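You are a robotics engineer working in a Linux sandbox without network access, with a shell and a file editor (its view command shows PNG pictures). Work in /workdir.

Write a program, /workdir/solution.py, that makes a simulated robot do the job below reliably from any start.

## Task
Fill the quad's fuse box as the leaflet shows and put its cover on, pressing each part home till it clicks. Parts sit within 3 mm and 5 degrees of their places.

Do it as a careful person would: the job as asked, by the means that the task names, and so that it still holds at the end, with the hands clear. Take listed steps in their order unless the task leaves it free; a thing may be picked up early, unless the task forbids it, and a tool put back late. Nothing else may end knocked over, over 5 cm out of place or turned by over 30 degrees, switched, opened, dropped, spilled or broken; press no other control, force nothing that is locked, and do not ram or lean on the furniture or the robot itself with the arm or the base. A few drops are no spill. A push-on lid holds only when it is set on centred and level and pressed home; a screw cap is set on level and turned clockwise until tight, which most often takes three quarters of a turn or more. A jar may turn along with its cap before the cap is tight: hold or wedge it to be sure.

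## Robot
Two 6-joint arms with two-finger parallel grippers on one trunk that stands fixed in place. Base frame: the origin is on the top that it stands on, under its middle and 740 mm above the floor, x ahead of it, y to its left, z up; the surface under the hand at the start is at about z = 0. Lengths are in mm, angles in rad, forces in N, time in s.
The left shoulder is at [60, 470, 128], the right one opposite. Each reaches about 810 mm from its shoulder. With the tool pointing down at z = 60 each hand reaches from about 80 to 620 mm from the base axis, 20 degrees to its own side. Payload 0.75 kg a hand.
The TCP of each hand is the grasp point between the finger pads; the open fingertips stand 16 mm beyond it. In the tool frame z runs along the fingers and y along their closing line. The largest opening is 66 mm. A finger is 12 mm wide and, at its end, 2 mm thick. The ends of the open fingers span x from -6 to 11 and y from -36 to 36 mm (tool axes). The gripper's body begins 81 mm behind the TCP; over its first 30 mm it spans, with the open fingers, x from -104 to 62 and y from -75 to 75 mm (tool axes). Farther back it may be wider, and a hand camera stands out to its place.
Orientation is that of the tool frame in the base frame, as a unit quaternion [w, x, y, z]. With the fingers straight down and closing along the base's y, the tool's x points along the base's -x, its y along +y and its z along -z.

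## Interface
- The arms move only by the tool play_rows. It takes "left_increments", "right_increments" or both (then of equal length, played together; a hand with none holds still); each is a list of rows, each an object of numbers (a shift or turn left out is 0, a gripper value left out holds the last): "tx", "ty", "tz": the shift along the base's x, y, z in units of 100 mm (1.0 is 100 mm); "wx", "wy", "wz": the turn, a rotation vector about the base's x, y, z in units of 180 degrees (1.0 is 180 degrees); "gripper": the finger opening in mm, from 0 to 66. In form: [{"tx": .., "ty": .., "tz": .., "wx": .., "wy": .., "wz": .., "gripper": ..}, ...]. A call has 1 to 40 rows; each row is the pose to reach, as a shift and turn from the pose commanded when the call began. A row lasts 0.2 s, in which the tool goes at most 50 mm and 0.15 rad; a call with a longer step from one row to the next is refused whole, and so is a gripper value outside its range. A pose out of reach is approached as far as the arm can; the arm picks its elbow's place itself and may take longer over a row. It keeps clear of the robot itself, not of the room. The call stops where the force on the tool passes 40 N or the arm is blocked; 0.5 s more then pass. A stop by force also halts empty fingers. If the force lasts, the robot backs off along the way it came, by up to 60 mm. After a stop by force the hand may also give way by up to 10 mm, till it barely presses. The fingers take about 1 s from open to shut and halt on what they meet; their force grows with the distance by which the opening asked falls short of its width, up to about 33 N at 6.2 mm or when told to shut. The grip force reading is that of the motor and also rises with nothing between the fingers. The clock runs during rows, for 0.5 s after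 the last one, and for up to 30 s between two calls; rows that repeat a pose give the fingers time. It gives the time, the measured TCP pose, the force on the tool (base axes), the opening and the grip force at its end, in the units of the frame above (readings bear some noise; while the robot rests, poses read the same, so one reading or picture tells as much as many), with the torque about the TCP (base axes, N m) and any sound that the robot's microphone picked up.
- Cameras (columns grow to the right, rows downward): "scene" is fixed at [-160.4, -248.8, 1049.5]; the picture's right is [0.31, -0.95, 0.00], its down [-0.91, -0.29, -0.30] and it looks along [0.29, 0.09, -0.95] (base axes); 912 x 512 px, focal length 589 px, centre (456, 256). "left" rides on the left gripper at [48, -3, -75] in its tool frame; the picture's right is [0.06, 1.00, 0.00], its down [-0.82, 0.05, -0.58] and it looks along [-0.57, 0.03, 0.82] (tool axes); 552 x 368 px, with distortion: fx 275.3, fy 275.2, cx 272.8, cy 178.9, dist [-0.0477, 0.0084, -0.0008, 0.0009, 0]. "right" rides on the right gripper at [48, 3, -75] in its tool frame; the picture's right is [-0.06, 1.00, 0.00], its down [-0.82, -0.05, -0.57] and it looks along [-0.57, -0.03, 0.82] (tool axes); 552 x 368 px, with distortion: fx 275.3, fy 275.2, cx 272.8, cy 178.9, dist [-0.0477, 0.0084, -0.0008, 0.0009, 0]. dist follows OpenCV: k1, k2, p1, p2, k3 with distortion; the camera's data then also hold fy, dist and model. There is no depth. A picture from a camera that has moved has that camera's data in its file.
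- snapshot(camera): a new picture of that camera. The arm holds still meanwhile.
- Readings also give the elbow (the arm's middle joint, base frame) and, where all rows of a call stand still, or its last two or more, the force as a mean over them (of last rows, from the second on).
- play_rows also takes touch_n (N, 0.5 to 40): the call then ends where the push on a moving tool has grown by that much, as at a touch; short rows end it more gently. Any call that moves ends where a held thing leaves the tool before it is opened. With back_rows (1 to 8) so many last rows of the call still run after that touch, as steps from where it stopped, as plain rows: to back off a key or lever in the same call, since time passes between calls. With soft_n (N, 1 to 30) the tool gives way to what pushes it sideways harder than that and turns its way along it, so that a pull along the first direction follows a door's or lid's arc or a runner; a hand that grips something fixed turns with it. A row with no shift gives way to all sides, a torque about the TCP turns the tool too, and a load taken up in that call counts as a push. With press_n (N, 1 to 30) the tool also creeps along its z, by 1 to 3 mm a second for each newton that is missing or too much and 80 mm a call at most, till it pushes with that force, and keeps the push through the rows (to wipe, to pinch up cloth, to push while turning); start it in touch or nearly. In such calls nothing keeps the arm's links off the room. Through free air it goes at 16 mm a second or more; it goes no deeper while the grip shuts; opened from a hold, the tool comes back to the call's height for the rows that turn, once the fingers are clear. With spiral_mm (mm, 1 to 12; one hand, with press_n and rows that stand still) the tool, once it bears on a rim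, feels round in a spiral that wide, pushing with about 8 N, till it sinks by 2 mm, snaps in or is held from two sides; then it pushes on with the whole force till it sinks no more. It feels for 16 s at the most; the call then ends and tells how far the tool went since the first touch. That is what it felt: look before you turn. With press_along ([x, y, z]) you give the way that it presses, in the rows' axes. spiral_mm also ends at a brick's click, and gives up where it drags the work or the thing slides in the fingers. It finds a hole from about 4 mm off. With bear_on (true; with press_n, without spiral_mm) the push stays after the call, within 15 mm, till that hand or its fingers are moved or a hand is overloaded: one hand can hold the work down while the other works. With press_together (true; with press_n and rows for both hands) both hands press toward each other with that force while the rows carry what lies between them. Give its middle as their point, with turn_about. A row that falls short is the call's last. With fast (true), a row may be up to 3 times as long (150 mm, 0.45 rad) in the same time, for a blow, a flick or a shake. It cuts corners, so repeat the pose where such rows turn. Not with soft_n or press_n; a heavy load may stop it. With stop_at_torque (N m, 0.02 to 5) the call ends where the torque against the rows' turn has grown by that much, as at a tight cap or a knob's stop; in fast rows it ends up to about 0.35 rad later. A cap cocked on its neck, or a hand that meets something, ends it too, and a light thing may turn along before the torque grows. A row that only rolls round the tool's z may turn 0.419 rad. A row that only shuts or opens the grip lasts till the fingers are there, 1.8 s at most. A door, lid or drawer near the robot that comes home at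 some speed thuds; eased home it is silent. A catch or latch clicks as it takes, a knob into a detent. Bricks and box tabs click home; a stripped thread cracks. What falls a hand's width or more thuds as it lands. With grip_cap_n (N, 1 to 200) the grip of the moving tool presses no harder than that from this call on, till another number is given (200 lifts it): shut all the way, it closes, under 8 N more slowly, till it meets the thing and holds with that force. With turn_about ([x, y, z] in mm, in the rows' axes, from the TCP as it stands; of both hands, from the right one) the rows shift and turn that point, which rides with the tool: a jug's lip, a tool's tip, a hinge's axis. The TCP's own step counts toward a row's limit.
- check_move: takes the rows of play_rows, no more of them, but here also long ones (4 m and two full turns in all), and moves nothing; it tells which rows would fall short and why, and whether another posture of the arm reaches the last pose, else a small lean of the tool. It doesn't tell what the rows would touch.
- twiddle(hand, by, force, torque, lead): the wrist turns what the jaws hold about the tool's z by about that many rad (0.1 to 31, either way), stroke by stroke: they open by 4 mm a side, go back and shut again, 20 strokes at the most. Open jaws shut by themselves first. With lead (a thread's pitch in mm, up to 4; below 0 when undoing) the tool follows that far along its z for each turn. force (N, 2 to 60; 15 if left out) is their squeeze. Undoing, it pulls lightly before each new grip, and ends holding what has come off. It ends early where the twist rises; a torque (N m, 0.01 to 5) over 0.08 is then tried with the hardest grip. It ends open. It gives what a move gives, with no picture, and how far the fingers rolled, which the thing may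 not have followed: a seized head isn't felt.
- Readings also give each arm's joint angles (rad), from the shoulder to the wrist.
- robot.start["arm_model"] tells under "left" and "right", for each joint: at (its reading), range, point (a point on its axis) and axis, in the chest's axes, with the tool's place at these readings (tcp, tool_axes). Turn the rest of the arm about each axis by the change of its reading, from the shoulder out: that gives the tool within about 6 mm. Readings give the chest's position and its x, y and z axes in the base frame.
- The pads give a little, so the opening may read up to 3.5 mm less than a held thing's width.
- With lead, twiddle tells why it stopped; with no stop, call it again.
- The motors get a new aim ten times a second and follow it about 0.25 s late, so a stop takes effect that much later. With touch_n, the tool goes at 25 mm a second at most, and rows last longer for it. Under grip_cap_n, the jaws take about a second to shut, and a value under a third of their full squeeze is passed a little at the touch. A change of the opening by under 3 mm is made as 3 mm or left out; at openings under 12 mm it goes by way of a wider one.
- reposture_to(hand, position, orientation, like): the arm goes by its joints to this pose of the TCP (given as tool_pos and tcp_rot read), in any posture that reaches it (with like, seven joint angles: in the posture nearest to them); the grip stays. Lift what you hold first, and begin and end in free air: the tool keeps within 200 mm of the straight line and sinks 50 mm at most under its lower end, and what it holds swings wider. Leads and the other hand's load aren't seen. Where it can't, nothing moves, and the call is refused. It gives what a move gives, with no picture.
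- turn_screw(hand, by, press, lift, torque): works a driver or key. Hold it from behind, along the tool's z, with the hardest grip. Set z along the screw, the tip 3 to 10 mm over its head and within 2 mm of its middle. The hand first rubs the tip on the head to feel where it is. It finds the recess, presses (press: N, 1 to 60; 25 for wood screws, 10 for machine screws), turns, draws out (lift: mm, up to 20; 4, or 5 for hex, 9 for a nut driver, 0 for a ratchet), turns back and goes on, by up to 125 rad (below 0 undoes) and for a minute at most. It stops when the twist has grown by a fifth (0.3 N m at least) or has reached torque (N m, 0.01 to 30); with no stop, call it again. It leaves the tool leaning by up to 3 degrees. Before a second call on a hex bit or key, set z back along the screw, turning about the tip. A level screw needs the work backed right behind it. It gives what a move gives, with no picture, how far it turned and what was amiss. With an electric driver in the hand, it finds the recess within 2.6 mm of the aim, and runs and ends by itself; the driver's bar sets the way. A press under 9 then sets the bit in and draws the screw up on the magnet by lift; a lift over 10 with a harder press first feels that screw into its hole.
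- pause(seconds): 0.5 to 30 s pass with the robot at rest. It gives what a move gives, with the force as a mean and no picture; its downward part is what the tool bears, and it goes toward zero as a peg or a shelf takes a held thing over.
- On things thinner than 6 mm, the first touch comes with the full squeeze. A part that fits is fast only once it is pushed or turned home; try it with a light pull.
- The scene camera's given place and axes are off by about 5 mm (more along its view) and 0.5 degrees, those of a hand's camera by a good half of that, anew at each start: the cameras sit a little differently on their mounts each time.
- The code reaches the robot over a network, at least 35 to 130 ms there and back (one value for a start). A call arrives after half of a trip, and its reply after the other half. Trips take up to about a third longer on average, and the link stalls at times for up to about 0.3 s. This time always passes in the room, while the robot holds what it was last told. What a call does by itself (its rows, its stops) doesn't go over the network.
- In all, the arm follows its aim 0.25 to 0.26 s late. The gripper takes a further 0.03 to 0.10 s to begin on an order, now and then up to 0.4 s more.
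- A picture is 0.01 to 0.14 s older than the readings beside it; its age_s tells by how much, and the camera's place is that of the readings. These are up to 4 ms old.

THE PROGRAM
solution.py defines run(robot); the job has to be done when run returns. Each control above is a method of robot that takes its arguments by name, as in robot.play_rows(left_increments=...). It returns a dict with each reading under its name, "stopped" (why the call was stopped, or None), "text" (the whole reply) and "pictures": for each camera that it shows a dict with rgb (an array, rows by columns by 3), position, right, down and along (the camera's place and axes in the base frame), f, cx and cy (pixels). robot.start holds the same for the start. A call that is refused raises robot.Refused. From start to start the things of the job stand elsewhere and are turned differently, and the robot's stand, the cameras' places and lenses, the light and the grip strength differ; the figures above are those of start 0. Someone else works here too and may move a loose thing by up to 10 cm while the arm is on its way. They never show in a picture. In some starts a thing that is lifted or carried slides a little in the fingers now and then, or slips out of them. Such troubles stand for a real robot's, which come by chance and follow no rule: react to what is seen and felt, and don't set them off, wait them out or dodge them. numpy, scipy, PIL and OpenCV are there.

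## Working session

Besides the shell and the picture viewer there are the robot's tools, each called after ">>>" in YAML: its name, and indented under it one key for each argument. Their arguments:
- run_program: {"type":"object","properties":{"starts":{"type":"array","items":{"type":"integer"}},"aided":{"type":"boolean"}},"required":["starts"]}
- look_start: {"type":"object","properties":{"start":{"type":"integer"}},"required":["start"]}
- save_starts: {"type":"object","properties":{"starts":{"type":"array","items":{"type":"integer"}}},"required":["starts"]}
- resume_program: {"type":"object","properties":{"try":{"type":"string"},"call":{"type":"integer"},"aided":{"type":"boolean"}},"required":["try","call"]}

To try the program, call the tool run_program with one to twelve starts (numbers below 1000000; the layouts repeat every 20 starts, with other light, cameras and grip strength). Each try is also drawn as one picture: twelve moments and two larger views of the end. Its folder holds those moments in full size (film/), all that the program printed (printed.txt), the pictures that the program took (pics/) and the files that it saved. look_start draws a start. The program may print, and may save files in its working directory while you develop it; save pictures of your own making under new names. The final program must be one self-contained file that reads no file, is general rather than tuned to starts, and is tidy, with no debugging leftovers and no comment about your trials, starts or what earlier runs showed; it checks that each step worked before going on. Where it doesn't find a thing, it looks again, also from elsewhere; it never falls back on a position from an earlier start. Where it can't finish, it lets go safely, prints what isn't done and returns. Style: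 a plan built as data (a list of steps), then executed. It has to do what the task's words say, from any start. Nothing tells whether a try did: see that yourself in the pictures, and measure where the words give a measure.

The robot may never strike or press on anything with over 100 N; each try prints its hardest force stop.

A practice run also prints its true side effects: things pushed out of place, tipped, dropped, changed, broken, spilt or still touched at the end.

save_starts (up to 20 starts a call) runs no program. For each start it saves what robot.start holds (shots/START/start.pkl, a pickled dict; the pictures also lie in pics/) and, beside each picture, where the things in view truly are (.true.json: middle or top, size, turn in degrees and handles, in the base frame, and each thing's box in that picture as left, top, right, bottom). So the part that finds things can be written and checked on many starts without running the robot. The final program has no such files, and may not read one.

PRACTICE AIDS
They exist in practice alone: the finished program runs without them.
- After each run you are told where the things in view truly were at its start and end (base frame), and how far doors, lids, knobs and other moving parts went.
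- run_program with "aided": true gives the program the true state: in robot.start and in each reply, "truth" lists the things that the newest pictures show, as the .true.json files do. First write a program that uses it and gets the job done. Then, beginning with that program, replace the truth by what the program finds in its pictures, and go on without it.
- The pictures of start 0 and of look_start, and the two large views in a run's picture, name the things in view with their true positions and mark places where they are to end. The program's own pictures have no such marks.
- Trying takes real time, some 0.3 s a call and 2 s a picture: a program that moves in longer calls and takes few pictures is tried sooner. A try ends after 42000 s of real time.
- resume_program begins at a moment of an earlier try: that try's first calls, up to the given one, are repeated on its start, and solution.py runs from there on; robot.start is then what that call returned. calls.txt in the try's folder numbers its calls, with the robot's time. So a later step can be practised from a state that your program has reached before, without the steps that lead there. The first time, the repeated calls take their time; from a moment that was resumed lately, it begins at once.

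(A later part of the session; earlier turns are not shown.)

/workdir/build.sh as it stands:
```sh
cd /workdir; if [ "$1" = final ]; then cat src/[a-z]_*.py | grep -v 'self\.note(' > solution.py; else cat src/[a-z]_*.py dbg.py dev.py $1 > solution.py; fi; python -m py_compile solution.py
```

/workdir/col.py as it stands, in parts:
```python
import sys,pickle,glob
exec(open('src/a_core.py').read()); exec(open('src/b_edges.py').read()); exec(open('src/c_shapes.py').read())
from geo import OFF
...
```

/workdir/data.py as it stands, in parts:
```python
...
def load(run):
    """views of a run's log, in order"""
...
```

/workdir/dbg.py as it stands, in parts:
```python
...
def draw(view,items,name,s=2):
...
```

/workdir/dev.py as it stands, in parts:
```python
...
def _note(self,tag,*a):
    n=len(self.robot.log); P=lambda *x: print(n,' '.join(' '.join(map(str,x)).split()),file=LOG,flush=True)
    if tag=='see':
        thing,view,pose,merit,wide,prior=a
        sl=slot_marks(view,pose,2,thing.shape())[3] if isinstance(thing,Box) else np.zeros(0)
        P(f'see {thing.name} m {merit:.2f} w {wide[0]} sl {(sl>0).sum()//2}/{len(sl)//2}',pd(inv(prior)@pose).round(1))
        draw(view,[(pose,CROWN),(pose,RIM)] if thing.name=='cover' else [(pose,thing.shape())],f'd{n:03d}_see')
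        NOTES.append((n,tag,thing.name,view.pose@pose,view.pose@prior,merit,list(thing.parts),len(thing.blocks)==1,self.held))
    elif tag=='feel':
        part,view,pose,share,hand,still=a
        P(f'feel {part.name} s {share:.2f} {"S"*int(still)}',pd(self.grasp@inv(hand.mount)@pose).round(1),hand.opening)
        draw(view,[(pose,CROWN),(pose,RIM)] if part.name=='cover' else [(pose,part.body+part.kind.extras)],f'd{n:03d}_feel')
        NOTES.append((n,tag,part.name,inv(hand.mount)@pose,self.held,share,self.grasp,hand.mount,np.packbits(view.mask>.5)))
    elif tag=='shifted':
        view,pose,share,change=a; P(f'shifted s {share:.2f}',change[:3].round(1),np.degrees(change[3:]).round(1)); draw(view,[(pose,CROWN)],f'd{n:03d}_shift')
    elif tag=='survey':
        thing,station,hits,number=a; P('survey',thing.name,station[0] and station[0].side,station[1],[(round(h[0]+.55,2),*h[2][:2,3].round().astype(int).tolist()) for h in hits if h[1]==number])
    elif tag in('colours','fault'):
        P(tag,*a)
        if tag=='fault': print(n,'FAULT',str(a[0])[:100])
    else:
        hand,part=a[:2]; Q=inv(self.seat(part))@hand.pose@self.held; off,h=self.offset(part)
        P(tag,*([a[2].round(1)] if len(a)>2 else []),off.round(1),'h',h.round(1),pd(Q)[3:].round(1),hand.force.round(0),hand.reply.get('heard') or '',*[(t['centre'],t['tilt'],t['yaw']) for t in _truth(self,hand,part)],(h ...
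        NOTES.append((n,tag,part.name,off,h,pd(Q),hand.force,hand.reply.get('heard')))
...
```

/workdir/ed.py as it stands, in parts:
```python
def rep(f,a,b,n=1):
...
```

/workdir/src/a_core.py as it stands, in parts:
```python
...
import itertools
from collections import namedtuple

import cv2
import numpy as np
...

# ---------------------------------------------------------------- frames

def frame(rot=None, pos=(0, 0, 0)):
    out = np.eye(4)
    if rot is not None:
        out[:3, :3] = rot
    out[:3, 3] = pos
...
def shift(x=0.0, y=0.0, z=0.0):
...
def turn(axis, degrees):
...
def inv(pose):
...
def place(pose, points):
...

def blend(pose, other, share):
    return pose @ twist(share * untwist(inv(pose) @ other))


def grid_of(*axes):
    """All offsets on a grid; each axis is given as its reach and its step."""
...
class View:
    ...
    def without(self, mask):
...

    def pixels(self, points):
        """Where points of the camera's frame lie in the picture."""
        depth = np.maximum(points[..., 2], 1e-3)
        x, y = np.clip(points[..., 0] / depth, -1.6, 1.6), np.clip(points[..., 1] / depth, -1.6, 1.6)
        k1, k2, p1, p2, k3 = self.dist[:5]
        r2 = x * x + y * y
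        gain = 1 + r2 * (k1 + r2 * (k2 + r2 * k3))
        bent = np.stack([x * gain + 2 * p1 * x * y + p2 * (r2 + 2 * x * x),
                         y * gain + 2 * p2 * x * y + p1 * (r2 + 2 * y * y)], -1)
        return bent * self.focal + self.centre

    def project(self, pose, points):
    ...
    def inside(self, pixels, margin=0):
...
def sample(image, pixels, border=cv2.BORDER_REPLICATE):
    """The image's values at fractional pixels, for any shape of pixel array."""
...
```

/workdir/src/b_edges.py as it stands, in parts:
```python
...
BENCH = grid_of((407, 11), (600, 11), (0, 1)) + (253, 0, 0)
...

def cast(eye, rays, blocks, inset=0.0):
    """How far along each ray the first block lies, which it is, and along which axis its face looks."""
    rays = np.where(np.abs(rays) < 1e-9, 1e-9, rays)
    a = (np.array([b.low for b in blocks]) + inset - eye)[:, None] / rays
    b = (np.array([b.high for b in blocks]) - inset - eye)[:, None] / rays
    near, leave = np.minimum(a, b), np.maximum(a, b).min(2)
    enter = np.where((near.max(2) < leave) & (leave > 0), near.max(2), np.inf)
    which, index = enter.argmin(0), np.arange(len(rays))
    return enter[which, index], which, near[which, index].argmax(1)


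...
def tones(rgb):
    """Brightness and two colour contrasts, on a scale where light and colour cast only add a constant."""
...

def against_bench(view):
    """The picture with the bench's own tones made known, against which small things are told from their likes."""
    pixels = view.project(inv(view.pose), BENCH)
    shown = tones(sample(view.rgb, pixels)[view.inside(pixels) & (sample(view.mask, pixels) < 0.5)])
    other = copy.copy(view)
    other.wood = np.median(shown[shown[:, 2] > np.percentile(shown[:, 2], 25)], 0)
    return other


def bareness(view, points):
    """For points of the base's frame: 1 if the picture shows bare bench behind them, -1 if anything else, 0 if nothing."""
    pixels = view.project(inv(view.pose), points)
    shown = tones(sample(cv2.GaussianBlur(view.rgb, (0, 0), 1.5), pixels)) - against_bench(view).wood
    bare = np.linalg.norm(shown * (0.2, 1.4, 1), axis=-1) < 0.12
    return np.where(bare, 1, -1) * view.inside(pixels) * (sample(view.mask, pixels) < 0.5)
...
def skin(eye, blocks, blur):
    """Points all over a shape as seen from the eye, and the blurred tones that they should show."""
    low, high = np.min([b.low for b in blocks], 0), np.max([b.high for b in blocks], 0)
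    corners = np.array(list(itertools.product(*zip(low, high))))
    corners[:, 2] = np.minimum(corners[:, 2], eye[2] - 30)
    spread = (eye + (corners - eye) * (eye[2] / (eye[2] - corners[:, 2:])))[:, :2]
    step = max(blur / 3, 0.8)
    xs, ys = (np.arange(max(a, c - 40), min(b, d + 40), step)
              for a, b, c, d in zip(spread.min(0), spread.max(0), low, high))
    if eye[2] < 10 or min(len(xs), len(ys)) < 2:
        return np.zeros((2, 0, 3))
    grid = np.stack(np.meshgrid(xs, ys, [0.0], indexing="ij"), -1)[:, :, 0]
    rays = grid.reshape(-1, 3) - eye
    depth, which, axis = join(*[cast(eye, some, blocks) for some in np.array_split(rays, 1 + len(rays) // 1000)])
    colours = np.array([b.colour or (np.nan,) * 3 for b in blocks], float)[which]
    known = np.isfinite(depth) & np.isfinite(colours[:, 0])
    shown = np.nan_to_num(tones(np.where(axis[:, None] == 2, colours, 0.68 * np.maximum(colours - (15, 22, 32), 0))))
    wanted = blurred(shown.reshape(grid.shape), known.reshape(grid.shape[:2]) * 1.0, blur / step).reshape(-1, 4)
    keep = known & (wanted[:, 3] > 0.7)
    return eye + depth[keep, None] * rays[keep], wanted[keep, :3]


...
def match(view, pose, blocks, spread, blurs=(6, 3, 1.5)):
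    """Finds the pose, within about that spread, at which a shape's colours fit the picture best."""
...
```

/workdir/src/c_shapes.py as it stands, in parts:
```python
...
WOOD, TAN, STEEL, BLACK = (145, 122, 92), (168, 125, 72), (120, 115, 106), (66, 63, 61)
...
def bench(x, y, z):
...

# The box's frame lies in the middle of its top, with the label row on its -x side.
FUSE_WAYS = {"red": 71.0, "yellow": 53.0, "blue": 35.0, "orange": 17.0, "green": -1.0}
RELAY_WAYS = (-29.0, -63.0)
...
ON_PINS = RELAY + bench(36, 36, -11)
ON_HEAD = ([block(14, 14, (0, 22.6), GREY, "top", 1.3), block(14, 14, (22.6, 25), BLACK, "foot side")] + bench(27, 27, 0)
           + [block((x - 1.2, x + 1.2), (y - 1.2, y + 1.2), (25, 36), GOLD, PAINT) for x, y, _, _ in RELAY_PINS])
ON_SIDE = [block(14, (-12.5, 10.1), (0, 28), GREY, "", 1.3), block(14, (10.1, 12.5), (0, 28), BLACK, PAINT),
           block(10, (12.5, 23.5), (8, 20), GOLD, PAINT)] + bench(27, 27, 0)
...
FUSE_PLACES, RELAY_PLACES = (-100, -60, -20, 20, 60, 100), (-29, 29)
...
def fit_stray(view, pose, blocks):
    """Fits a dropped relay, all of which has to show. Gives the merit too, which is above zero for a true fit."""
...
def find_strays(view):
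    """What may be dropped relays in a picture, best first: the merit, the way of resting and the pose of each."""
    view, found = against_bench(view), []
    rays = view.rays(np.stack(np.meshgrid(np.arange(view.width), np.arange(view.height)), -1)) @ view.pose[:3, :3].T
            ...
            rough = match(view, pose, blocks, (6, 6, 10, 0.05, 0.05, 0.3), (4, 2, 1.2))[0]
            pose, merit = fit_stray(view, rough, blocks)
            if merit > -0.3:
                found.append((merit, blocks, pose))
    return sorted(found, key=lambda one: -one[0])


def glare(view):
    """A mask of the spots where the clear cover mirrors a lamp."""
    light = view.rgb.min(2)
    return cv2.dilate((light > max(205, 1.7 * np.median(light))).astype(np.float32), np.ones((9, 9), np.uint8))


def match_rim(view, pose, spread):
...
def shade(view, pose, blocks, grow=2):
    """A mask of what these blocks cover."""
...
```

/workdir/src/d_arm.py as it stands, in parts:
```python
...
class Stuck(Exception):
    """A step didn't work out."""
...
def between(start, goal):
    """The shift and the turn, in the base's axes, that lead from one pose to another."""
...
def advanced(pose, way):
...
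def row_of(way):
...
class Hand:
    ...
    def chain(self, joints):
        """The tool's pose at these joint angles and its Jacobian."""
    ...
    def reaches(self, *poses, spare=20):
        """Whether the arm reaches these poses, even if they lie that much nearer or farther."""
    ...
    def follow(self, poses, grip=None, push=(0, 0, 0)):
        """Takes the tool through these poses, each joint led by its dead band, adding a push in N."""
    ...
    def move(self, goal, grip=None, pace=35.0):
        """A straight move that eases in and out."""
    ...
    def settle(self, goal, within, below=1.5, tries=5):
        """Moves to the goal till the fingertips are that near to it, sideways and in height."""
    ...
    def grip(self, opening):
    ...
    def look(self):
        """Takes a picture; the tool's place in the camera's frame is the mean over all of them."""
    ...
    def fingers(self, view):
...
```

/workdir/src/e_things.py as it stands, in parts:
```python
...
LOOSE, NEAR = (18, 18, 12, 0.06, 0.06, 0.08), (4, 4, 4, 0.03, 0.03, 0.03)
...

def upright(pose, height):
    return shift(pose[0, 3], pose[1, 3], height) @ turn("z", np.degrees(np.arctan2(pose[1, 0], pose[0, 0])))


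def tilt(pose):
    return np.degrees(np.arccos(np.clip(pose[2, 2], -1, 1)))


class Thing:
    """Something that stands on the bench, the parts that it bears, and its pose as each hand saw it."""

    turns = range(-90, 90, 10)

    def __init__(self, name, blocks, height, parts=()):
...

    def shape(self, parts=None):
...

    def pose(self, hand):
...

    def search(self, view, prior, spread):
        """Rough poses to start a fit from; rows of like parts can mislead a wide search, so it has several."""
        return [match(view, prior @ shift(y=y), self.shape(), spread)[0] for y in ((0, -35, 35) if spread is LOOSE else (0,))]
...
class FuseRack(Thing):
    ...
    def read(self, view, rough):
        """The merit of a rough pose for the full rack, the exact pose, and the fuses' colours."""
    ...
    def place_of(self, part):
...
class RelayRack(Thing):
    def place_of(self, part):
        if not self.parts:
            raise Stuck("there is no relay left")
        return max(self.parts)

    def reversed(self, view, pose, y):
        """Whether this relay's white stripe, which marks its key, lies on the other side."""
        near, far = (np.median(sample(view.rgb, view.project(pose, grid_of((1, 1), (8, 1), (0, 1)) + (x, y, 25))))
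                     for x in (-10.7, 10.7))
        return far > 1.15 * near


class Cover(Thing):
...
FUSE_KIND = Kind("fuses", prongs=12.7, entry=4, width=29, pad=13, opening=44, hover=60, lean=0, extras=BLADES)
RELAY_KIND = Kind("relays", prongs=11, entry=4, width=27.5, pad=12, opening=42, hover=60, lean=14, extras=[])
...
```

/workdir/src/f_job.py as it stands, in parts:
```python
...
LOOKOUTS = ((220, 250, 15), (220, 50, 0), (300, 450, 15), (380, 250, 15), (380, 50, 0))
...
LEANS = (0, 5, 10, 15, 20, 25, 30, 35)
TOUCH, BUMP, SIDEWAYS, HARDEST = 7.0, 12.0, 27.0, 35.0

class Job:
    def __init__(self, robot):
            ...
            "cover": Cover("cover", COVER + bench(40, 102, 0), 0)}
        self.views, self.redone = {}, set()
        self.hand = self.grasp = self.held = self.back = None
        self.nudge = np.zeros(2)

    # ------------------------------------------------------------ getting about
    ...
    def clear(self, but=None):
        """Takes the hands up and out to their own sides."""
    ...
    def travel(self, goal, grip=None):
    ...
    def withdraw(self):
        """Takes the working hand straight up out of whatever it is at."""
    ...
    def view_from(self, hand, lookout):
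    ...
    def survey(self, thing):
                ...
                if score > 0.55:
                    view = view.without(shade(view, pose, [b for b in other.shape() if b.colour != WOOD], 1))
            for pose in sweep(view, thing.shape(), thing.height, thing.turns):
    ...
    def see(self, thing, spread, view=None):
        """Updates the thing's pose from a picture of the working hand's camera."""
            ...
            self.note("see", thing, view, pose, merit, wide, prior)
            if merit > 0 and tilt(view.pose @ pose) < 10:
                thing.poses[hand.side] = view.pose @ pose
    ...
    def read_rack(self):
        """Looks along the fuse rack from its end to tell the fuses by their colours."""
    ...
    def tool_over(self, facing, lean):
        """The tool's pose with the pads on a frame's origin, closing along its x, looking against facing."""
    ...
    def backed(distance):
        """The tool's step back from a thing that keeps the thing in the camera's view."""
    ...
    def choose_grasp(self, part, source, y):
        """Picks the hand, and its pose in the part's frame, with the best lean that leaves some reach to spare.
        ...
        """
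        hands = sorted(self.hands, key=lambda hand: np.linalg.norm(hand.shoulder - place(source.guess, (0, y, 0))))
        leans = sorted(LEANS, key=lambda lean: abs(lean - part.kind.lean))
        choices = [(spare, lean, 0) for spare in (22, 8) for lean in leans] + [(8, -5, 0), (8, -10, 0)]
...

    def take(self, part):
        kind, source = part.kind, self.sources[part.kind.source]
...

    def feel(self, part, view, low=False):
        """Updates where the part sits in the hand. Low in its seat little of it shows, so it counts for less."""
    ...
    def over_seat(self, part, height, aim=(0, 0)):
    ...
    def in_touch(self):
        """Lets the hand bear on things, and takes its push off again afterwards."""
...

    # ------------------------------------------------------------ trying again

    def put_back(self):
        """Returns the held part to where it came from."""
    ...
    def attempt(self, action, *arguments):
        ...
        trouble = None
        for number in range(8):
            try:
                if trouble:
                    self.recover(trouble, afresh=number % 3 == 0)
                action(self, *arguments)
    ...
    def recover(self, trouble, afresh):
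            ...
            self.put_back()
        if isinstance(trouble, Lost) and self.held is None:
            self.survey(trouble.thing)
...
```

View /workdir/v/a.png

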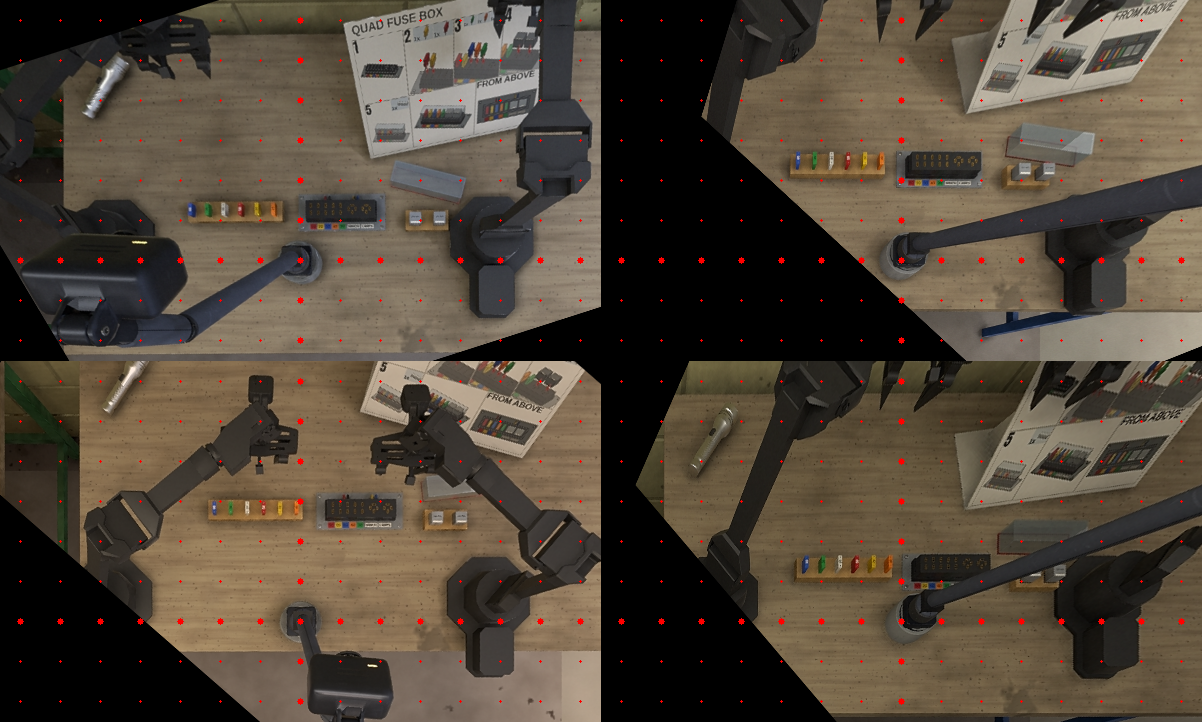

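```bash
cd /workdir && rm -rf src_bak029 && cp -r src src_bak029 && cat ed.py && python - <<'E'
from ed import rep
rep('a_core.py','''    def pixels(self, points):
        """Where points of the camera's frame''','''    def against(self, wood):
        """The picture with the bench's own tones made known, against which small things are told from their likes."""
        other = copy.copy(self)
        other.wood = wood
        return other

    def pixels(self, points):
        """Where points of the camera's frame''')
rep('b_edges.py','''def against_bench(view):
    """The picture with the bench's own tones made known, against which small things are told from their likes."""
    pixels = view.project(inv(view.pose), BENCH)
    shown = tones(sample(view.rgb, pixels)[view.inside(pixels) & (sample(view.mask, pixels) < 0.5)])
    other = copy.copy(view)
    other.wood = np.median(shown[shown[:, 2] > np.percentile(shown[:, 2], 25)], 0)
    return other


def bareness(view, points):
    """For points of the base's frame: 1 if the picture shows bare bench behind them, -1 if anything else, 0 if nothing."""
    pixels = view.project(inv(view.pose), points)
    shown = tones(sample(cv2.GaussianBlur(view.rgb, (0, 0), 1.5), pixels)) - against_bench(view).wood
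''','''def bench_tones(view):
    pixels = view.project(inv(view.pose), BENCH)
    shown = tones(sample(view.rgb, pixels)[view.inside(pixels) & (sample(view.mask, pixels) < 0.5)])
    return np.median(shown[shown[:, 2] > np.percentile(shown[:, 2], 25)], 0)


def bareness(view, points):
    """For points of the base's frame: 1 where bare bench shows behind them, -1 where a thing does, else 0."""
    pixels = view.project(inv(view.pose), points)
    shown = tones(sample(cv2.GaussianBlur(view.rgb, (0, 0), 1.5), pixels)) - bench_tones(view)
''')
rep('c_shapes.py','''    view, found = against_bench(view), []''','''    view, found = view.against(bench_tones(view)), []''')
E
python - <<'E'
exec(open('/workdir/data.py').read())
import re
# survey views of runs that used many lookouts
for r in sorted(glob.glob('/workdir/runs/02[58]_*')):
    t=open(r+'/notes.txt').read()
    st=set(re.findall(r'survey \w+ ?\w* (right \(.*?\))',t))
    if len(st)>=3: print(r,st)
start,log=pickle.load(open('/workdir/runs/029_start1020/log.pkl','rb'))
m=start['arm_model']['right']; print(np.round(m['point']),np.round(m['tcp']))
E
grep -l "slipped out" runs/*/printed.txt | head; grep -h -B3 "slipped out" runs/025_start1000/notes.txt runs/028_start1025/notes.txt | cut -c1-200
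```

```text
def rep(f,a,b,n=1):
    p='/workdir/src/'+f if not f.endswith('dev.py') else '/workdir/'+f
    s=open(p).read(); assert s.count(a)>=1,('missing',a[:60]); assert n!=1 or s.count(a)==1,('many',a[:60])
    open(p,'w').write(s.replace(a,b))
/workdir/runs/025_start1005 {'right (300, 450, 15)', 'right (220, 50, 0)', 'right (220, 250, 15)'}
/workdir/runs/025_start1011 {'right (300, 450, 15)', 'right (220, 50, 0)', 'right (220, 250, 15)'}
/workdir/runs/025_start1014 {'right (300, 450, 15)', 'right (220, 50, 0)', 'right (220, 250, 15)'}
/workdir/runs/028_start1023 {'right (300, 450, 15)', 'right (220, 50, 0)', 'right (220, 250, 15)'}
/workdir/runs/028_start1031 {'right (300, 450, 15)', 'right (220, 50, 0)', 'right (220, 250, 15)'}
[[  60. -470.  -48.]
 [  60. -470.    0.]
 [  60. -470.    0.]
 [  98. -470.  304.]
 [ 298. -469.  293.]
 [ 398. -469.  288.]
 [ 397. -470.  183.]] [ 396. -470.   88.]
runs/022_start27/printed.txt
runs/022_start34/printed.txt
runs/023_start1000/printed.txt
runs/028_start1025/printed.txt
295 see relay rack m 1.80 w 4 sl 0/0 [ 0.7 2.1 0.6 0.1 -0.1 0.2]
305 feel winch relay s 0.88 [-0.9 2.8 1.2 0.2 0.3 -0.1] 26.8
305 lifted [ -26.1 -142.2] h 37.5 [0.4 1. 0.6] [ 1. 0. -3.]
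306 fault it slipped out of the fingersgrep: runs/025_start1000/notes.txt: No such file or directory
```

```bash
cd /workdir && for r in 022_start27 022_start34 023_start1000; do grep -B2 "slipped out" runs/$r/notes.txt | cut -c1-160 | head -3; done; python - <<'E'
from ed import rep
rep('c_shapes.py','''            pose, merit = fit_stray(view, rough, blocks)
            if merit > -0.3:
                found.append((merit, blocks, pose))
    return sorted(found, key=lambda one: -one[0])
''','''            pose, merit = fit_stray(view, rough, blocks)
            if blocks is ON_PINS:  # Any grey square may pass for this one, so it counts for less.
                pose, merit = max((pose @ turn("z", at) for at in QUARTERS), key=partial(stripe, view)), merit - 0.25
            if merit > -0.1:
                found.append((merit, blocks, pose))
    return sorted(found, key=lambda one: -one[0])


def stripe(view, pose):
    """How light the place is where a relay in this pose has its white stripe, which marks its key."""
    return np.median(sample(view.rgb, view.project(pose, grid_of((1, 1), (8, 1), (0, 1)) + (-10.7, 0, 25))))
''')
rep('a_core.py','''from collections import namedtuple
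''','''from collections import namedtuple
from functools import partial
''')
rep('a_core.py','''# ---------------------------------------------------------------- frames

''','''# ---------------------------------------------------------------- frames

QUARTERS = (0, 90, 180, 270)


''')
rep('a_core.py','''def blend(pose''','''def heading(pose):
    return np.degrees(np.arctan2(pose[1, 0], pose[0, 0]))


def tilt(pose):
    return np.degrees(np.arccos(np.clip(pose[2, 2], -1, 1)))


def upright(pose, height):
    return shift(pose[0, 3], pose[1, 3], height) @ turn("z", heading(pose))


def blend(pose''')
rep('e_things.py','''def upright(pose, height):
    return shift(pose[0, 3], pose[1, 3], height) @ turn("z", np.degrees(np.arctan2(pose[1, 0], pose[0, 0])))


def tilt(pose):
    return np.degrees(np.arccos(np.clip(pose[2, 2], -1, 1)))


''','')
rep('e_things.py','''    turns = range(-90, 90, 10)
''','''    turns, steepest = range(-90, 90, 10), 10
''')
rep('e_things.py','''        if not self.parts:
            raise Stuck("there is no relay left")
        return max(self.parts)

    def reversed(self, view, pose, y):
        """Whether this relay's white stripe, which marks its key, lies on the other side."""
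        near, far = (np.median(sample(view.rgb, view.project(pose, grid_of((1, 1), (8, 1), (0, 1)) + (x, y, 25))))
                     for x in (-10.7, 10.7))
        return far > 1.15 * near

''','''        return max(self.parts or RELAY_PLACES)

    def confirm(self, view, pose):
        """The rack looks the same from both ends; the relay's stripe tells which way round it is."""
        pose = pose @ shift(y=max(self.parts))
        if stripe(view, pose @ turn("z", 180)) > 1.15 * stripe(view, pose):
            self.guess, self.poses = self.guess @ turn("z", 180), {}
            self.parts = {-y: body for y, body in self.parts.items()}
            raise Stuck("it stands the other way round")


class Stray(Thing):
    """A dropped relay; its blocks tell how it rests."""

    steepest = 25

    def __init__(self, hand, view, blocks, pose):
        super().__init__("dropped relay", blocks, 11 * (blocks is ON_PINS))
        self.view, self.wood = view.without(shade(view, pose, solid(blocks), 3)), bench_tones(view)
        self.guess = self.poses[hand.side] = view.pose @ pose

    def search(self, view, prior, spread):
        return [match(view.against(self.wood), prior, self.blocks, spread, (4, 2, 1.2))[0]]

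    def fit(self, view, pose, prior, spread):
        return fit_stray(view.against(self.wood), pose, self.blocks)

    def holds(self):
        """The four ways to take it from above: the pads' frame on it, its width there, and how cramped they are."""
        low, high = bounds(solid(self.blocks))
        for degrees in QUARTERS:
            hold, width = shift(*(low + high)[:2] / 2, 14) @ turn("z", degrees), (high - low)[degrees % 180 // 90]
            beside_it = grid_of((8, 2), (10, 4), (0, 1)) + (width / 2 + 11, 0, -14 - self.height)
            room = bareness(self.view, place(self.guess @ hold, np.r_[beside_it, beside_it * (-1, 1, 1)]))
            yield hold, width, np.mean(room < 0)

''')
rep('e_things.py','''    def search(self, view, prior, spread):
        """Rough poses''','''    def confirm(self, view, pose):
        """Checks, in a picture from near by, what the fit leaves open."""

    def search(self, view, prior, spread):
        """Rough poses''')
rep('c_shapes.py','''# The box's frame lies''','''def solid(blocks):
    return [b for b in blocks if b.colour != WOOD]


# The box's frame lies''')
rep('b_edges.py','''def cast(eye''','''def bounds(blocks):
    return np.min([b.low for b in blocks], 0), np.max([b.high for b in blocks], 0)


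def cast(eye''')
rep('b_edges.py','''    low, high = np.min([b.low for b in blocks], 0), np.max([b.high for b in blocks], 0)
''','''    low, high = bounds(blocks)
''')
rep('f_job.py','[b for b in other.shape() if b.colour != WOOD]','solid(other.shape())')
rep('f_job.py','tilt(view.pose @ pose) < 10','tilt(view.pose @ pose) < thing.steepest')
rep('f_job.py','''        hands = sorted(self.hands, key=lambda hand: np.linalg.norm(hand.shoulder - place(source.guess, (0, y, 0))))
''','''        home = self.sources[part.kind.source].guess
        hands = sorted(self.hands, key=lambda hand: np.linalg.norm(hand.shoulder - place(home, (0, y, 0))))
''')
s=open('src/f_job.py').read()
a=s.index('    def take(self, part):'); b=s.index('    def feel(self')
s=s[:a]+'''    def pick(self, source, grasp, kind):
        """Comes down over a thing, looking again and again, shuts the fingers on it and lifts it."""
        hand = self.hand

        def over(height):
            return source.pose(hand) @ grasp @ self.backed(height)

        def look_down(height, leeway):
            view = self.see(source, NEAR)
            if np.linalg.norm((over(height) - hand.pose)[:2, 3]) > leeway:
                source.guess = upright(source.pose(hand), source.height)
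                raise Stuck(f"the {source.name} has been moved")
            return view

        self.travel(over(kind.hover), kind.opening)
        view = look_down(kind.hover, 50)
        source.confirm(view, inv(view.pose) @ source.pose(hand))
        hand.settle(over(kind.hover), 5, 3)
        for height, leeway in ((35, 15), (12, 8)):
            hand.settle(over(height), 1 + height / 20, 3)
            look_down(height, leeway)
        hand.settle(over(0), 0.8)
        hand.grip(0)
        if not -4.5 < hand.opening - kind.width < 1.5:
            hand.grip(kind.opening)
            raise Stuck("the fingers didn't close on it")
        hand.least_opening = kind.width - 6

    def take(self, part):
        kind, source = part.kind, self.sources[part.kind.source]
        if kind is FUSE_KIND and not source.colours:
            self.read_rack()
        y = home = source.place_of(part)
        if kind is RELAY_KIND and not source.parts:
            source, y = self.stand_up(), 0
        along = self.choose_grasp(part, source, y)
        hand, self.views = self.hand, {}
        if not along:
            self.travel(self.box.pose(hand) @ part.seat @ self.grasp @ self.backed(75), 66)
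            self.see(self.box, NEAR)
        self.pick(source, shift(y=y) @ self.grasp, kind)
        self.held, self.nudge = inv(self.grasp), np.zeros(2)
        self.back = part._replace(seat=shift(y=home + 1.2 * along))
        source.parts.pop(y, None)
        start, up = hand.pose, source.pose(hand)[:3, 2]
        for height in (8, 18, 62):
            hand.move(shift(*(height * up)) @ start, pace=15)
        self.feel(part, hand.look())
        self.note("lifted", hand, part)
        if along:
            self.put_back()
            raise Stuck("it had to be moved into reach first")

'''+s[b:]
s=s.replace('looking again and again, shuts the fingers on it and lifts it.','looking again and again, and shuts the fingers on it.')
a=s.index('    # ------------------------------------------------------------ trying again')
s=s[:a]+'''    # ------------------------------------------------------------ fetching a dropped relay

    def squared(self, point, degrees=0):
        """A frame on the bench under the point, with its y toward the working hand's shoulder or turned from there."""
        x, y = self.hand.shoulder[:2] - point[:2]
        return shift(*point[:2]) @ turn("z", np.degrees(np.arctan2(-x, y)) + degrees)

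    def wrist_turn(self, pose):
        return heading(inv(self.squared(pose[:3, 3])) @ pose)

    def crowding(self, poses):
        """For each pose of the tool, the share of the room round the gripper that no picture shows to be free."""
        poses = np.array(poses)
        points = HULL @ poses[:, :3, :3].transpose(0, 2, 1) + poses[:, None, :3, 3]
        return 1 - np.any([bareness(view, points) > 0 for view in self.overview], 0).mean(1)

    def find_spot(self, lean):
        """A frame on the bench over which the hand has room to stand upright and to lean that far."""
        tools = [shift(z=14) @ self.tool_over(1, degrees) for degrees in (lean, 0)]
        spots = [self.squared(point, degrees) for point in BENCH[::7] for degrees in (-25, 0, 25)
                 if 330 - 2 * lean * (lean < 0) - 150 * (lean < 0) < np.linalg.norm((point - self.hand.shoulder)[:2]) < 560]
        spots = [spot for spot in spots if 200 < np.linalg.norm(place(spot @ tools[0], (0, 0, -200)) - self.hand.shoulder) < 565]
        crowds = sum(self.crowding([spot @ tool for spot in spots]) for tool in tools)
        for index in np.argsort(crowds)[:40]:
            if self.hand.reaches(*(shift(z=z) @ spots[index] @ tool for tool in tools for z in (0, 80)), spare=15):
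                self.note("colours", "spot", lean, spots[index][:2, 3].round(), round(heading(spots[index])), crowds[index].round(3), len(spots))
                return spots[index]
        raise Stuck("there is no room to turn the dropped relay over")

    def strays_from(self, over, leans):
        """Looks down from over a frame for what may be a dropped relay; the ones in the box don't count."""
        hand = self.hand
        goal = next(filter(hand.reaches, (over @ self.tool_over(1, lean) for lean in leans)), None)
        if goal is None:
            return []
        self.travel(goal, 66)
        view = hand.look()
        view = view.without(hand.fingers(view))
        strays = [Stray(hand, view, blocks, pose) for _, blocks, pose in find_strays(view)]
        seats = place(self.box.pose(hand), [(0, y, 0) for y in self.box.parts] + [(0, 0, 0)])
        self.note("strays", view, strays)
        return [stray for stray in strays if np.linalg.norm((seats - stray.guess[:3, 3])[:, :2], axis=1).min() > 26]

    def hunt(self):
        """Looks for the dropped relay from high up, and at each likely thing again from near by."""
        rack, box = self.sources["relays"].guess[:3, 3], place(self.box.guess, (0, RELAY_WAYS[1], 0))
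        stations = ((rack, 0), (box, 0), (rack, 70), (rack, -70))
        afar = (stray.guess for station in stations
                for stray in self.strays_from(self.squared(*station) @ shift(z=200), (-15, 0, -25))[:3])
        for guess in itertools.chain([] if self.dropped is None else [self.dropped], afar):
            for stray in self.strays_from(self.squared(guess[:3, 3]) @ shift(y=20, z=110), (0, -15, 15, -30)):
                if np.linalg.norm((stray.guess - guess)[:2, 3]) < 60:
                    self.dropped = stray.guess
                    return stray
        raise Stuck("a relay was dropped and is nowhere to be seen")

    def set_down(self, goal):
        """Carries the dropped relay to this pose of the tool, and lets it go once it bears on the bench."""
        hand, stalled = self.hand, False
        halfway = np.maximum((hand.pose + goal)[:3, 3] / 2, (150, -np.inf, 0))
        hand.move(shift(z=110 - hand.pose[2, 3]) @ hand.pose, pace=15)
        hand.move(self.squared(halfway) @ shift(z=130) @ self.tool_over(1, 0))
        hand.move(shift(z=80) @ goal)
        hand.settle(shift(z=22) @ goal, 3, 3)
        with self.in_touch():
            while not (stalled and hand.force[2] > TOUCH) and hand.pose[2, 3] > goal[2, 3] - 25:
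                height = hand.pose[2, 3]
                hand.follow([shift(z=height - 2 - goal[2, 3]) @ goal] * 3, push=(0, 0, -2.5 * stalled))
                stalled = height - hand.pose[2, 3] < 0.5
                self.note("colours", "down", (hand.pose - goal)[:3, 3].round(1), hand.force.round())
        hand.grip(56)
        hand.move(hand.pose @ self.backed(70), pace=15)

    def carry(self, stray, grasp, width, goal):
        self.pick(stray, grasp, RELAY_KIND._replace(width=width, opening=width + 14))
        start, self.dropped = self.hand.pose, goal
        try:
            self.set_down(goal)
        finally:
            if self.hand.least_opening:
                self.set_down(start)

    def transfer(self, stray, wanted):
        """Takes the dropped relay from above to the wanted pose, or as near to its heading as the wrist turns."""
        options = []
        for (hold, width, cramped), lean in itertools.product(stray.holds(), (0, -15, 15, -28)):
            grasp, needed = hold @ self.tool_over(1, lean), self.wrist_turn(wanted @ hold)
            short = np.clip(needed, -100, 100) - needed
            poses = [stray.guess @ grasp, wanted @ turn("z", short) @ grasp]
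            cost = (8 * self.crowding(poses).sum() + 3 * cramped + abs(short) / 90 + abs(lean) / 50 + width / 25
                    + (self.wrist_turn(stray.guess @ hold) / 125) ** 6)
            options.append((cost + self.dice.exponential(0.3) * self.faults, grasp, width, poses))
        self.note("colours", "options", np.round([o[0] for o in options], 1))
        for _, grasp, width, poses in sorted(options, key=lambda option: option[0]):
            if all(self.hand.reaches(pose @ self.backed(60), pose, spare=6) for pose in poses):
                return self.carry(stray, grasp, width, poses[1])
        raise Stuck("the dropped relay is out of reach")

    def stand_up(self):
        """Moves the dropped relay about and rolls it over till it stands on its pins, turned like the box."""
        self.hand = hand = min(self.hands, key=lambda one: np.linalg.norm(one.shoulder - self.sources["relays"].guess[:3, 3]))
        if not self.overview:
            self.views.clear()
            self.overview = [self.view_from(None, None)] + [self.view_from(hand, lookout) for lookout in LOOKOUTS]
        pick_spot, put_spot = (self.find_spot(lean) for lean in ROLL)
        for _ in range(7):
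            stray = self.hunt()
            if stray.blocks is ON_PINS:
                if abs(heading(inv(self.box.guess) @ stray.guess)) < 50:
                    return stray
                self.transfer(stray, shift(*put_spot[:2, 3]) @ upright(self.box.guess * [1, 1, 1, 0], 11))
                continue
            turns = QUARTERS if stray.blocks is ON_HEAD else (0,)
            degrees = min(turns, key=lambda at: abs(heading(inv(pick_spot) @ stray.guess @ turn("z", at))))
            off = inv(pick_spot) @ stray.guess @ turn("z", degrees)
            if np.linalg.norm(off[:2, 3]) > 25 or abs(heading(off)) > 20:
                self.transfer(stray, pick_spot)
            else:
                height = 14 if stray.blocks is ON_HEAD else 23.5
                self.carry(stray, shift(z=14) @ turn("z", degrees) @ self.tool_over(1, ROLL[0]), RELAY_KIND.width,
                           put_spot @ shift(z=height) @ self.tool_over(1, ROLL[1]))
        raise Stuck("the dropped relay doesn't stay on its pins")

'''+s[a:]
s=s.replace('''TOUCH, BUMP, SIDEWAYS''','''# The leans at which a dropped relay is taken and set down, to roll it by a quarter turn.
ROLL = (-38, 52)
# Points in and round the gripper and the wrist, in the tool's frame.
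HULL = grid_of((120, 30), (90, 30), (80, 40))
HULL = np.r_[HULL[np.abs(HULL[:, :2]).sum(1) < 160] + (-20, 0, -160), grid_of((40, 20), (60, 20), (0, 1))]
TOUCH, BUMP, SIDEWAYS''')
s=s.replace('''        self.views, self.redone = {}, set()
        self.hand = self.grasp = self.held = self.back = None
        self.nudge = np.zeros(2)
''','''        self.views, self.overview, self.redone = {}, [], set()
        self.hand = self.grasp = self.held = self.back = self.dropped = None
        self.nudge, self.faults, self.dice = np.zeros(2), 0, np.random.default_rng(0)
''')
s=s.replace('''        for number in range(8):
            try:
                if trouble:
                    self.recover(trouble, afresh=number % 3 == 0)''','''        for self.faults in range(8):
            try:
                if trouble:
                    self.recover(trouble, afresh=self.faults % 3 == 0)''')
s=s.replace('''        if isinstance(trouble, Lost) and self.held is None:''','''        if isinstance(trouble, Lost) and self.held is None and not isinstance(trouble.thing, Stray):''')
s=s.replace('''                 if 330 - 2 * lean * (lean < 0) - 150 * (lean < 0) < np.linalg.norm((point - self.hand.shoulder)[:2]) < 560]''','''                 if 230 < np.linalg.norm((point - self.hand.shoulder)[:2]) < 560]''')
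open('src/f_job.py','w').write(s)
rep('dev.py','''    elif tag=='survey':''','''    elif tag=='strays':
        view,strays=a; tr=[(t['centre'],t['tilt'],t['yaw']) for t in self.hand.reply.get('truth',[]) or [] if 'relay' in t['name']]
        P('strays',view.pose[:3,3].round(),[('S' if s.blocks is ON_SIDE else 'H' if s.blocks is ON_HEAD else 'P',*s.guess[:3,3].round().astype(int).tolist(),round(heading(s.guess)),round(tilt(s.guess))) for s in strays[:4]],tr)
        draw(view,[(inv(view.pose)@s.guess,s.blocks) for s in strays[:3]],f'd{n:03d}_strays')
    elif tag=='survey':''')
E
cat > t_drop.py <<'E'

def _drop(job, part):
    rng=np.random.default_rng(int(os.getcwd().split('start')[-1])*2+len(part.name)%2+(part.name[0]=='w'))
    job.take(part); hand=job.hand
    goal=shift(z=15)@job.over_seat(part,63)
    start,way=hand.pose,between(hand.pose,goal)
    n=9; parts=np.arange(1,n+1)/n
    rows=[row_of(between(hand.command,advanced(advanced(start,way*p**2*(3-2*p)),hand.lag))) for p in parts]
    k=int(rng.integers(0,7)); rows[k]['gripper']=34.
    hand.take(job.robot.play_rows(**{hand.side+'_increments':rows})); hand.command=hand.pose; hand.slack=np.zeros(6); hand.least_opening=0
    job.held=None
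    job.withdraw()
    job.clear(); r=job.robot.snapshot(camera='scene')
    print('drop',k,[(t['centre'],t['tilt'],t['yaw']) for t in r.get('truth',[]) if 'relay' in t['name']])
_plan=plan
def plan():
    s=_plan()
    return [s[0],s[2],('drop',_drop,s[8][2])]+s[8:10]+[s[-1]]
E
sh build.sh t_drop.py && echo built
```

```text
490 feel lamps relay s 0.81 [ 0. -0.9 -1.2 -0.5 -0.1 0. ] 26.8
490 lifted [ -9.4 -176.6] h 42.9 [ 0.5 -0.8 -0.3] [ 0. 0. -4.] ([106.0, -340.0, 87.0], 0, -91.0)
491 fault it slipped out of the fingers
430 clicked [-0.7 -0.1] h 0.9 [1.8 0.2 0.1] [1. 1. 0.] ([278.0, -179.0, 41.0], 2, -90.0)
430 fault it sits crooked
432 fault it slipped out of the fingers
381 feel lamps relay s 0.85 [-0.2 1.9 0.8 -1.1 0.4 0. ] 26.9
381 lifted [ -20.2 -177.7] h 44.5 [ 0.2 0.5 -0.4] [ 1. -0. -3.]
382 fault it slipped out of the fingers
built
```

```bash
cd /workdir && python - <<'E'
from ed import rep
rep('f_job.py','shift(*put_spot[:2, 3]) @ upright(self.box.guess * [1, 1, 1, 0], 11)','shift(*put_spot[:2, 3], 11) @ turn("z", heading(self.box.guess))')
rep('f_job.py',' for y in self.box.parts] + [(0, 0, 0)])',' for y in self.box.parts])')
E
sh build.sh t_drop.py && echo built
```

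```text
built
```

>>> run_program:
  starts: [1020,1021,1025,1031]
  aided: true

```text
start 1020: the program ran to its end; ended at 995 s after 670 calls; force stops 0; side effects: none; picture: runs/030_start1020/film.png
truly, at the start (base frame, mm): yellow maxi fuse middle [128.0, 100.0, 23.0], turned -90.0 degrees; green maxi fuse middle [128.0, 220.0, 23.0], turned -90.0 degrees; orange maxi fuse middle [128.0, 60.0, 23.0], turned -90.0 degrees; red maxi fuse middle [128.0, 140.0, 23.0], turned -90.0 degrees; blue maxi fuse middle [128.0, 260.0, 23.0], turned -90.0 degrees; cube relay middle [103.0, -281.0, 26.0], turned -90.0 degrees; cube relay middle [103.0, -339.0, 26.0], turned -90.0 degrees; clear fuse cover middle [194.0, -312.0, 23.0], turned -105.0 degrees; fuse box leaflet middle [396.0, -359.0, 133.0], turned -79.0 degrees; white maxi fuse middle [128.0, 180.0, 23.0], turned -90.0 degrees; flashlight middle [438.0, 485.0, 22.0], turned -35.0 degrees
truly, at the end (base frame, mm): yellow maxi fuse middle [128.0, 100.0, 23.0], turned -90.0 degrees; green maxi fuse middle [128.0, 220.0, 23.0], turned -90.0 degrees; orange maxi fuse middle [128.0, 60.0, 23.0], turned -90.0 degrees; red maxi fuse middle [128.0, 140.0, 23.0], turned -90.0 degrees; blue maxi fuse middle [128.0, 260.0, 23.0], turned -90.0 degrees; cube relay middle [128.0, -163.0, 41.0], turned -90.0 degrees; cube relay middle [128.0, -129.0, 40.0], turned -90.0 degrees; clear fuse cover middle [195.0, -313.0, 23.0], turned -106.0 degrees; fuse box leaflet middle [396.0, -359.0, 133.0], turned -79.0 degrees; flashlight middle [438.0, 485.0, 22.0], turned -35.0 degrees; white maxi fuse middle [128.0, 180.0, 23.0], turned -90.0 degrees
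drop 4 [([158.0, -212.0, 17.0], 93, -109.0), ([103.0, -339.0, 26.0], 0, -90.0)]
277 FAULT it slipped out of the fingers
518 FAULT it slipped out of the fingers
The fuse box is filled and covered.
MB 230 cpu 210

start 1021: the program ran to its end; ended at 439 s after 299 calls; force stops 1, the hardest at 49 N; side effects: none; picture: runs/030_start1021/film.png
truly, at the start (base frame, mm): yellow maxi fuse middle [128.0, 100.0, 23.0], turned -90.0 degrees; green maxi fuse middle [128.0, 220.0, 23.0], turned -90.0 degrees; orange maxi fuse middle [128.0, 60.0, 23.0], turned -90.0 degrees; red maxi fuse middle [128.0, 140.0, 23.0], turned -90.0 degrees; blue maxi fuse middle [128.0, 260.0, 23.0], turned -90.0 degrees; cube relay middle [103.0, -281.0, 26.0], turned -90.0 degrees; cube relay middle [103.0, -339.0, 26.0], turned -90.0 degrees; clear fuse cover middle [215.0, -375.0, 23.0], turned -84.0 degrees; fuse box leaflet middle [383.0, -355.0, 133.0], turned -84.0 degrees; white maxi fuse middle [128.0, 180.0, 23.0], turned -90.0 degrees; flashlight middle [438.0, 485.0, 22.0], turned -35.0 degrees
truly, at the end (base frame, mm): yellow maxi fuse middle [128.0, 100.0, 23.0], turned -90.0 degrees; green maxi fuse middle [128.0, 220.0, 23.0], turned -90.0 degrees; orange maxi fuse middle [128.0, 60.0, 23.0], turned -90.0 degrees; red maxi fuse middle [128.0, 140.0, 23.0], turned -90.0 degrees; blue maxi fuse middle [128.0, 260.0, 23.0], turned -90.0 degrees; cube relay middle [128.0, -163.0, 41.0], turned -90.0 degrees; cube relay middle [128.0, -129.0, 41.0], turned -90.0 degrees; clear fuse cover middle [215.0, -375.0, 23.0], turned -84.0 degrees; fuse box leaflet middle [387.0, -354.0, 133.0], turned -85.0 degrees; flashlight middle [438.0,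 485.0, 22.0], turned -35.0 degrees; white maxi fuse middle [128.0, 180.0, 23.0], turned -90.0 degrees
drop 3 [([254.0, -235.0, 14.0], 90, 103.0), ([103.0, -339.0, 26.0], 0, -90.0)]
130 FAULT stopped in row 3 (right hand): the force on the tool passed its limit at 49 N (the readings are from
The fuse box is filled and covered.
MB 230 cpu 104

start 1025: the program ran to its end; ended at 394 s after 254 calls; force stops 1, the hardest at 42 N; side effects: none; picture: runs/030_start1025/film.png
truly, at the start (base frame, mm): yellow maxi fuse middle [228.0, 100.0, 23.0], turned -90.0 degrees; green maxi fuse middle [228.0, 220.0, 23.0], turned -90.0 degrees; orange maxi fuse middle [228.0, 60.0, 23.0], turned -90.0 degrees; red maxi fuse middle [228.0, 140.0, 23.0], turned -90.0 degrees; blue maxi fuse middle [228.0, 260.0, 23.0], turned -90.0 degrees; cube relay middle [203.0, -281.0, 26.0], turned -90.0 degrees; cube relay middle [203.0, -339.0, 26.0], turned -90.0 degrees; clear fuse cover middle [274.0, -357.0, 23.0], turned -98.0 degrees; white maxi fuse middle [228.0, 180.0, 23.0], turned -90.0 degrees; fuse box leaflet middle [502.0, -354.0, 133.0], turned -79.0 degrees
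truly, at the end (base frame, mm): yellow maxi fuse middle [228.0, 100.0, 23.0], turned -90.0 degrees; green maxi fuse middle [228.0, 220.0, 23.0], turned -90.0 degrees; orange maxi fuse middle [228.0, 60.0, 23.0], turned -90.0 degrees; red maxi fuse middle [228.0, 140.0, 23.0], turned -90.0 degrees; blue maxi fuse middle [228.0, 260.0, 23.0], turned -90.0 degrees; cube relay middle [228.0, -163.0, 41.0], turned -90.0 degrees; cube relay middle [228.0, -129.0, 40.0], turned -90.0 degrees; clear fuse cover middle [274.0, -357.0, 23.0], turned -98.0 degrees; fuse box leaflet middle [502.0, -354.0, 133.0], turned -79.0 degrees; white maxi fuse middle [228.0, 180.0, 23.0], turned -90.0 degrees; flashlight middle [538.0, 485.0, 22.0], turned -35.0 degrees
drop 1 [([202.0, -270.0, 37.0], 0, -95.0), ([203.0, -339.0, 26.0], 0, -90.0)]
115 FAULT the dropped relay isn't where it was seen
212 FAULT it doesn't click
The fuse box is filled and covered.
MB 230 cpu 105

start 1031: the program ran to its end; ended at 529 s after 328 calls; force stops 0; side effects: none; picture: runs/030_start1031/film.png
truly, at the start (base frame, mm): yellow maxi fuse middle [278.0, 50.0, 23.0], turned -90.0 degrees; green maxi fuse middle [278.0, 170.0, 23.0], turned -90.0 degrees; orange maxi fuse middle [278.0, 10.0, 23.0], turned -90.0 degrees; red maxi fuse middle [278.0, 90.0, 23.0], turned -90.0 degrees; blue maxi fuse middle [278.0, 210.0, 23.0], turned -90.0 degrees; cube relay middle [253.0, -331.0, 26.0], turned -90.0 degrees; cube relay middle [253.0, -389.0, 26.0], turned -90.0 degrees; clear fuse cover middle [335.0, -393.0, 23.0], turned -84.0 degrees; white maxi fuse middle [278.0, 130.0, 23.0], turned -90.0 degrees; fuse box leaflet middle [559.0, -379.0, 133.0], turned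 -106.0 degrees
truly, at the end (base frame, mm): yellow maxi fuse middle [278.0, 50.0, 23.0], turned -90.0 degrees; green maxi fuse middle [278.0, 170.0, 23.0], turned -90.0 degrees; orange maxi fuse middle [278.0, 10.0, 23.0], turned -90.0 degrees; red maxi fuse middle [278.0, 90.0, 23.0], turned -90.0 degrees; blue maxi fuse middle [278.0, 210.0, 23.0], turned -90.0 degrees; cube relay middle [278.0, -213.0, 41.0], turned -90.0 degrees; cube relay middle [278.0, -179.0, 40.0], turned -90.0 degrees; clear fuse cover middle [336.0, -393.0, 23.0], turned -84.0 degrees; fuse box leaflet middle [559.0, -379.0, 133.0], turned -106.0 degrees; white maxi fuse middle [278.0, 130.0, 23.0], turned -90.0 degrees
drop 3 [([265.0, -280.0, 14.0], 90, 80.0), ([253.0, -389.0, 26.0], 0, -90.0)]
The fuse box is filled and covered.
MB 230 cpu 109
```

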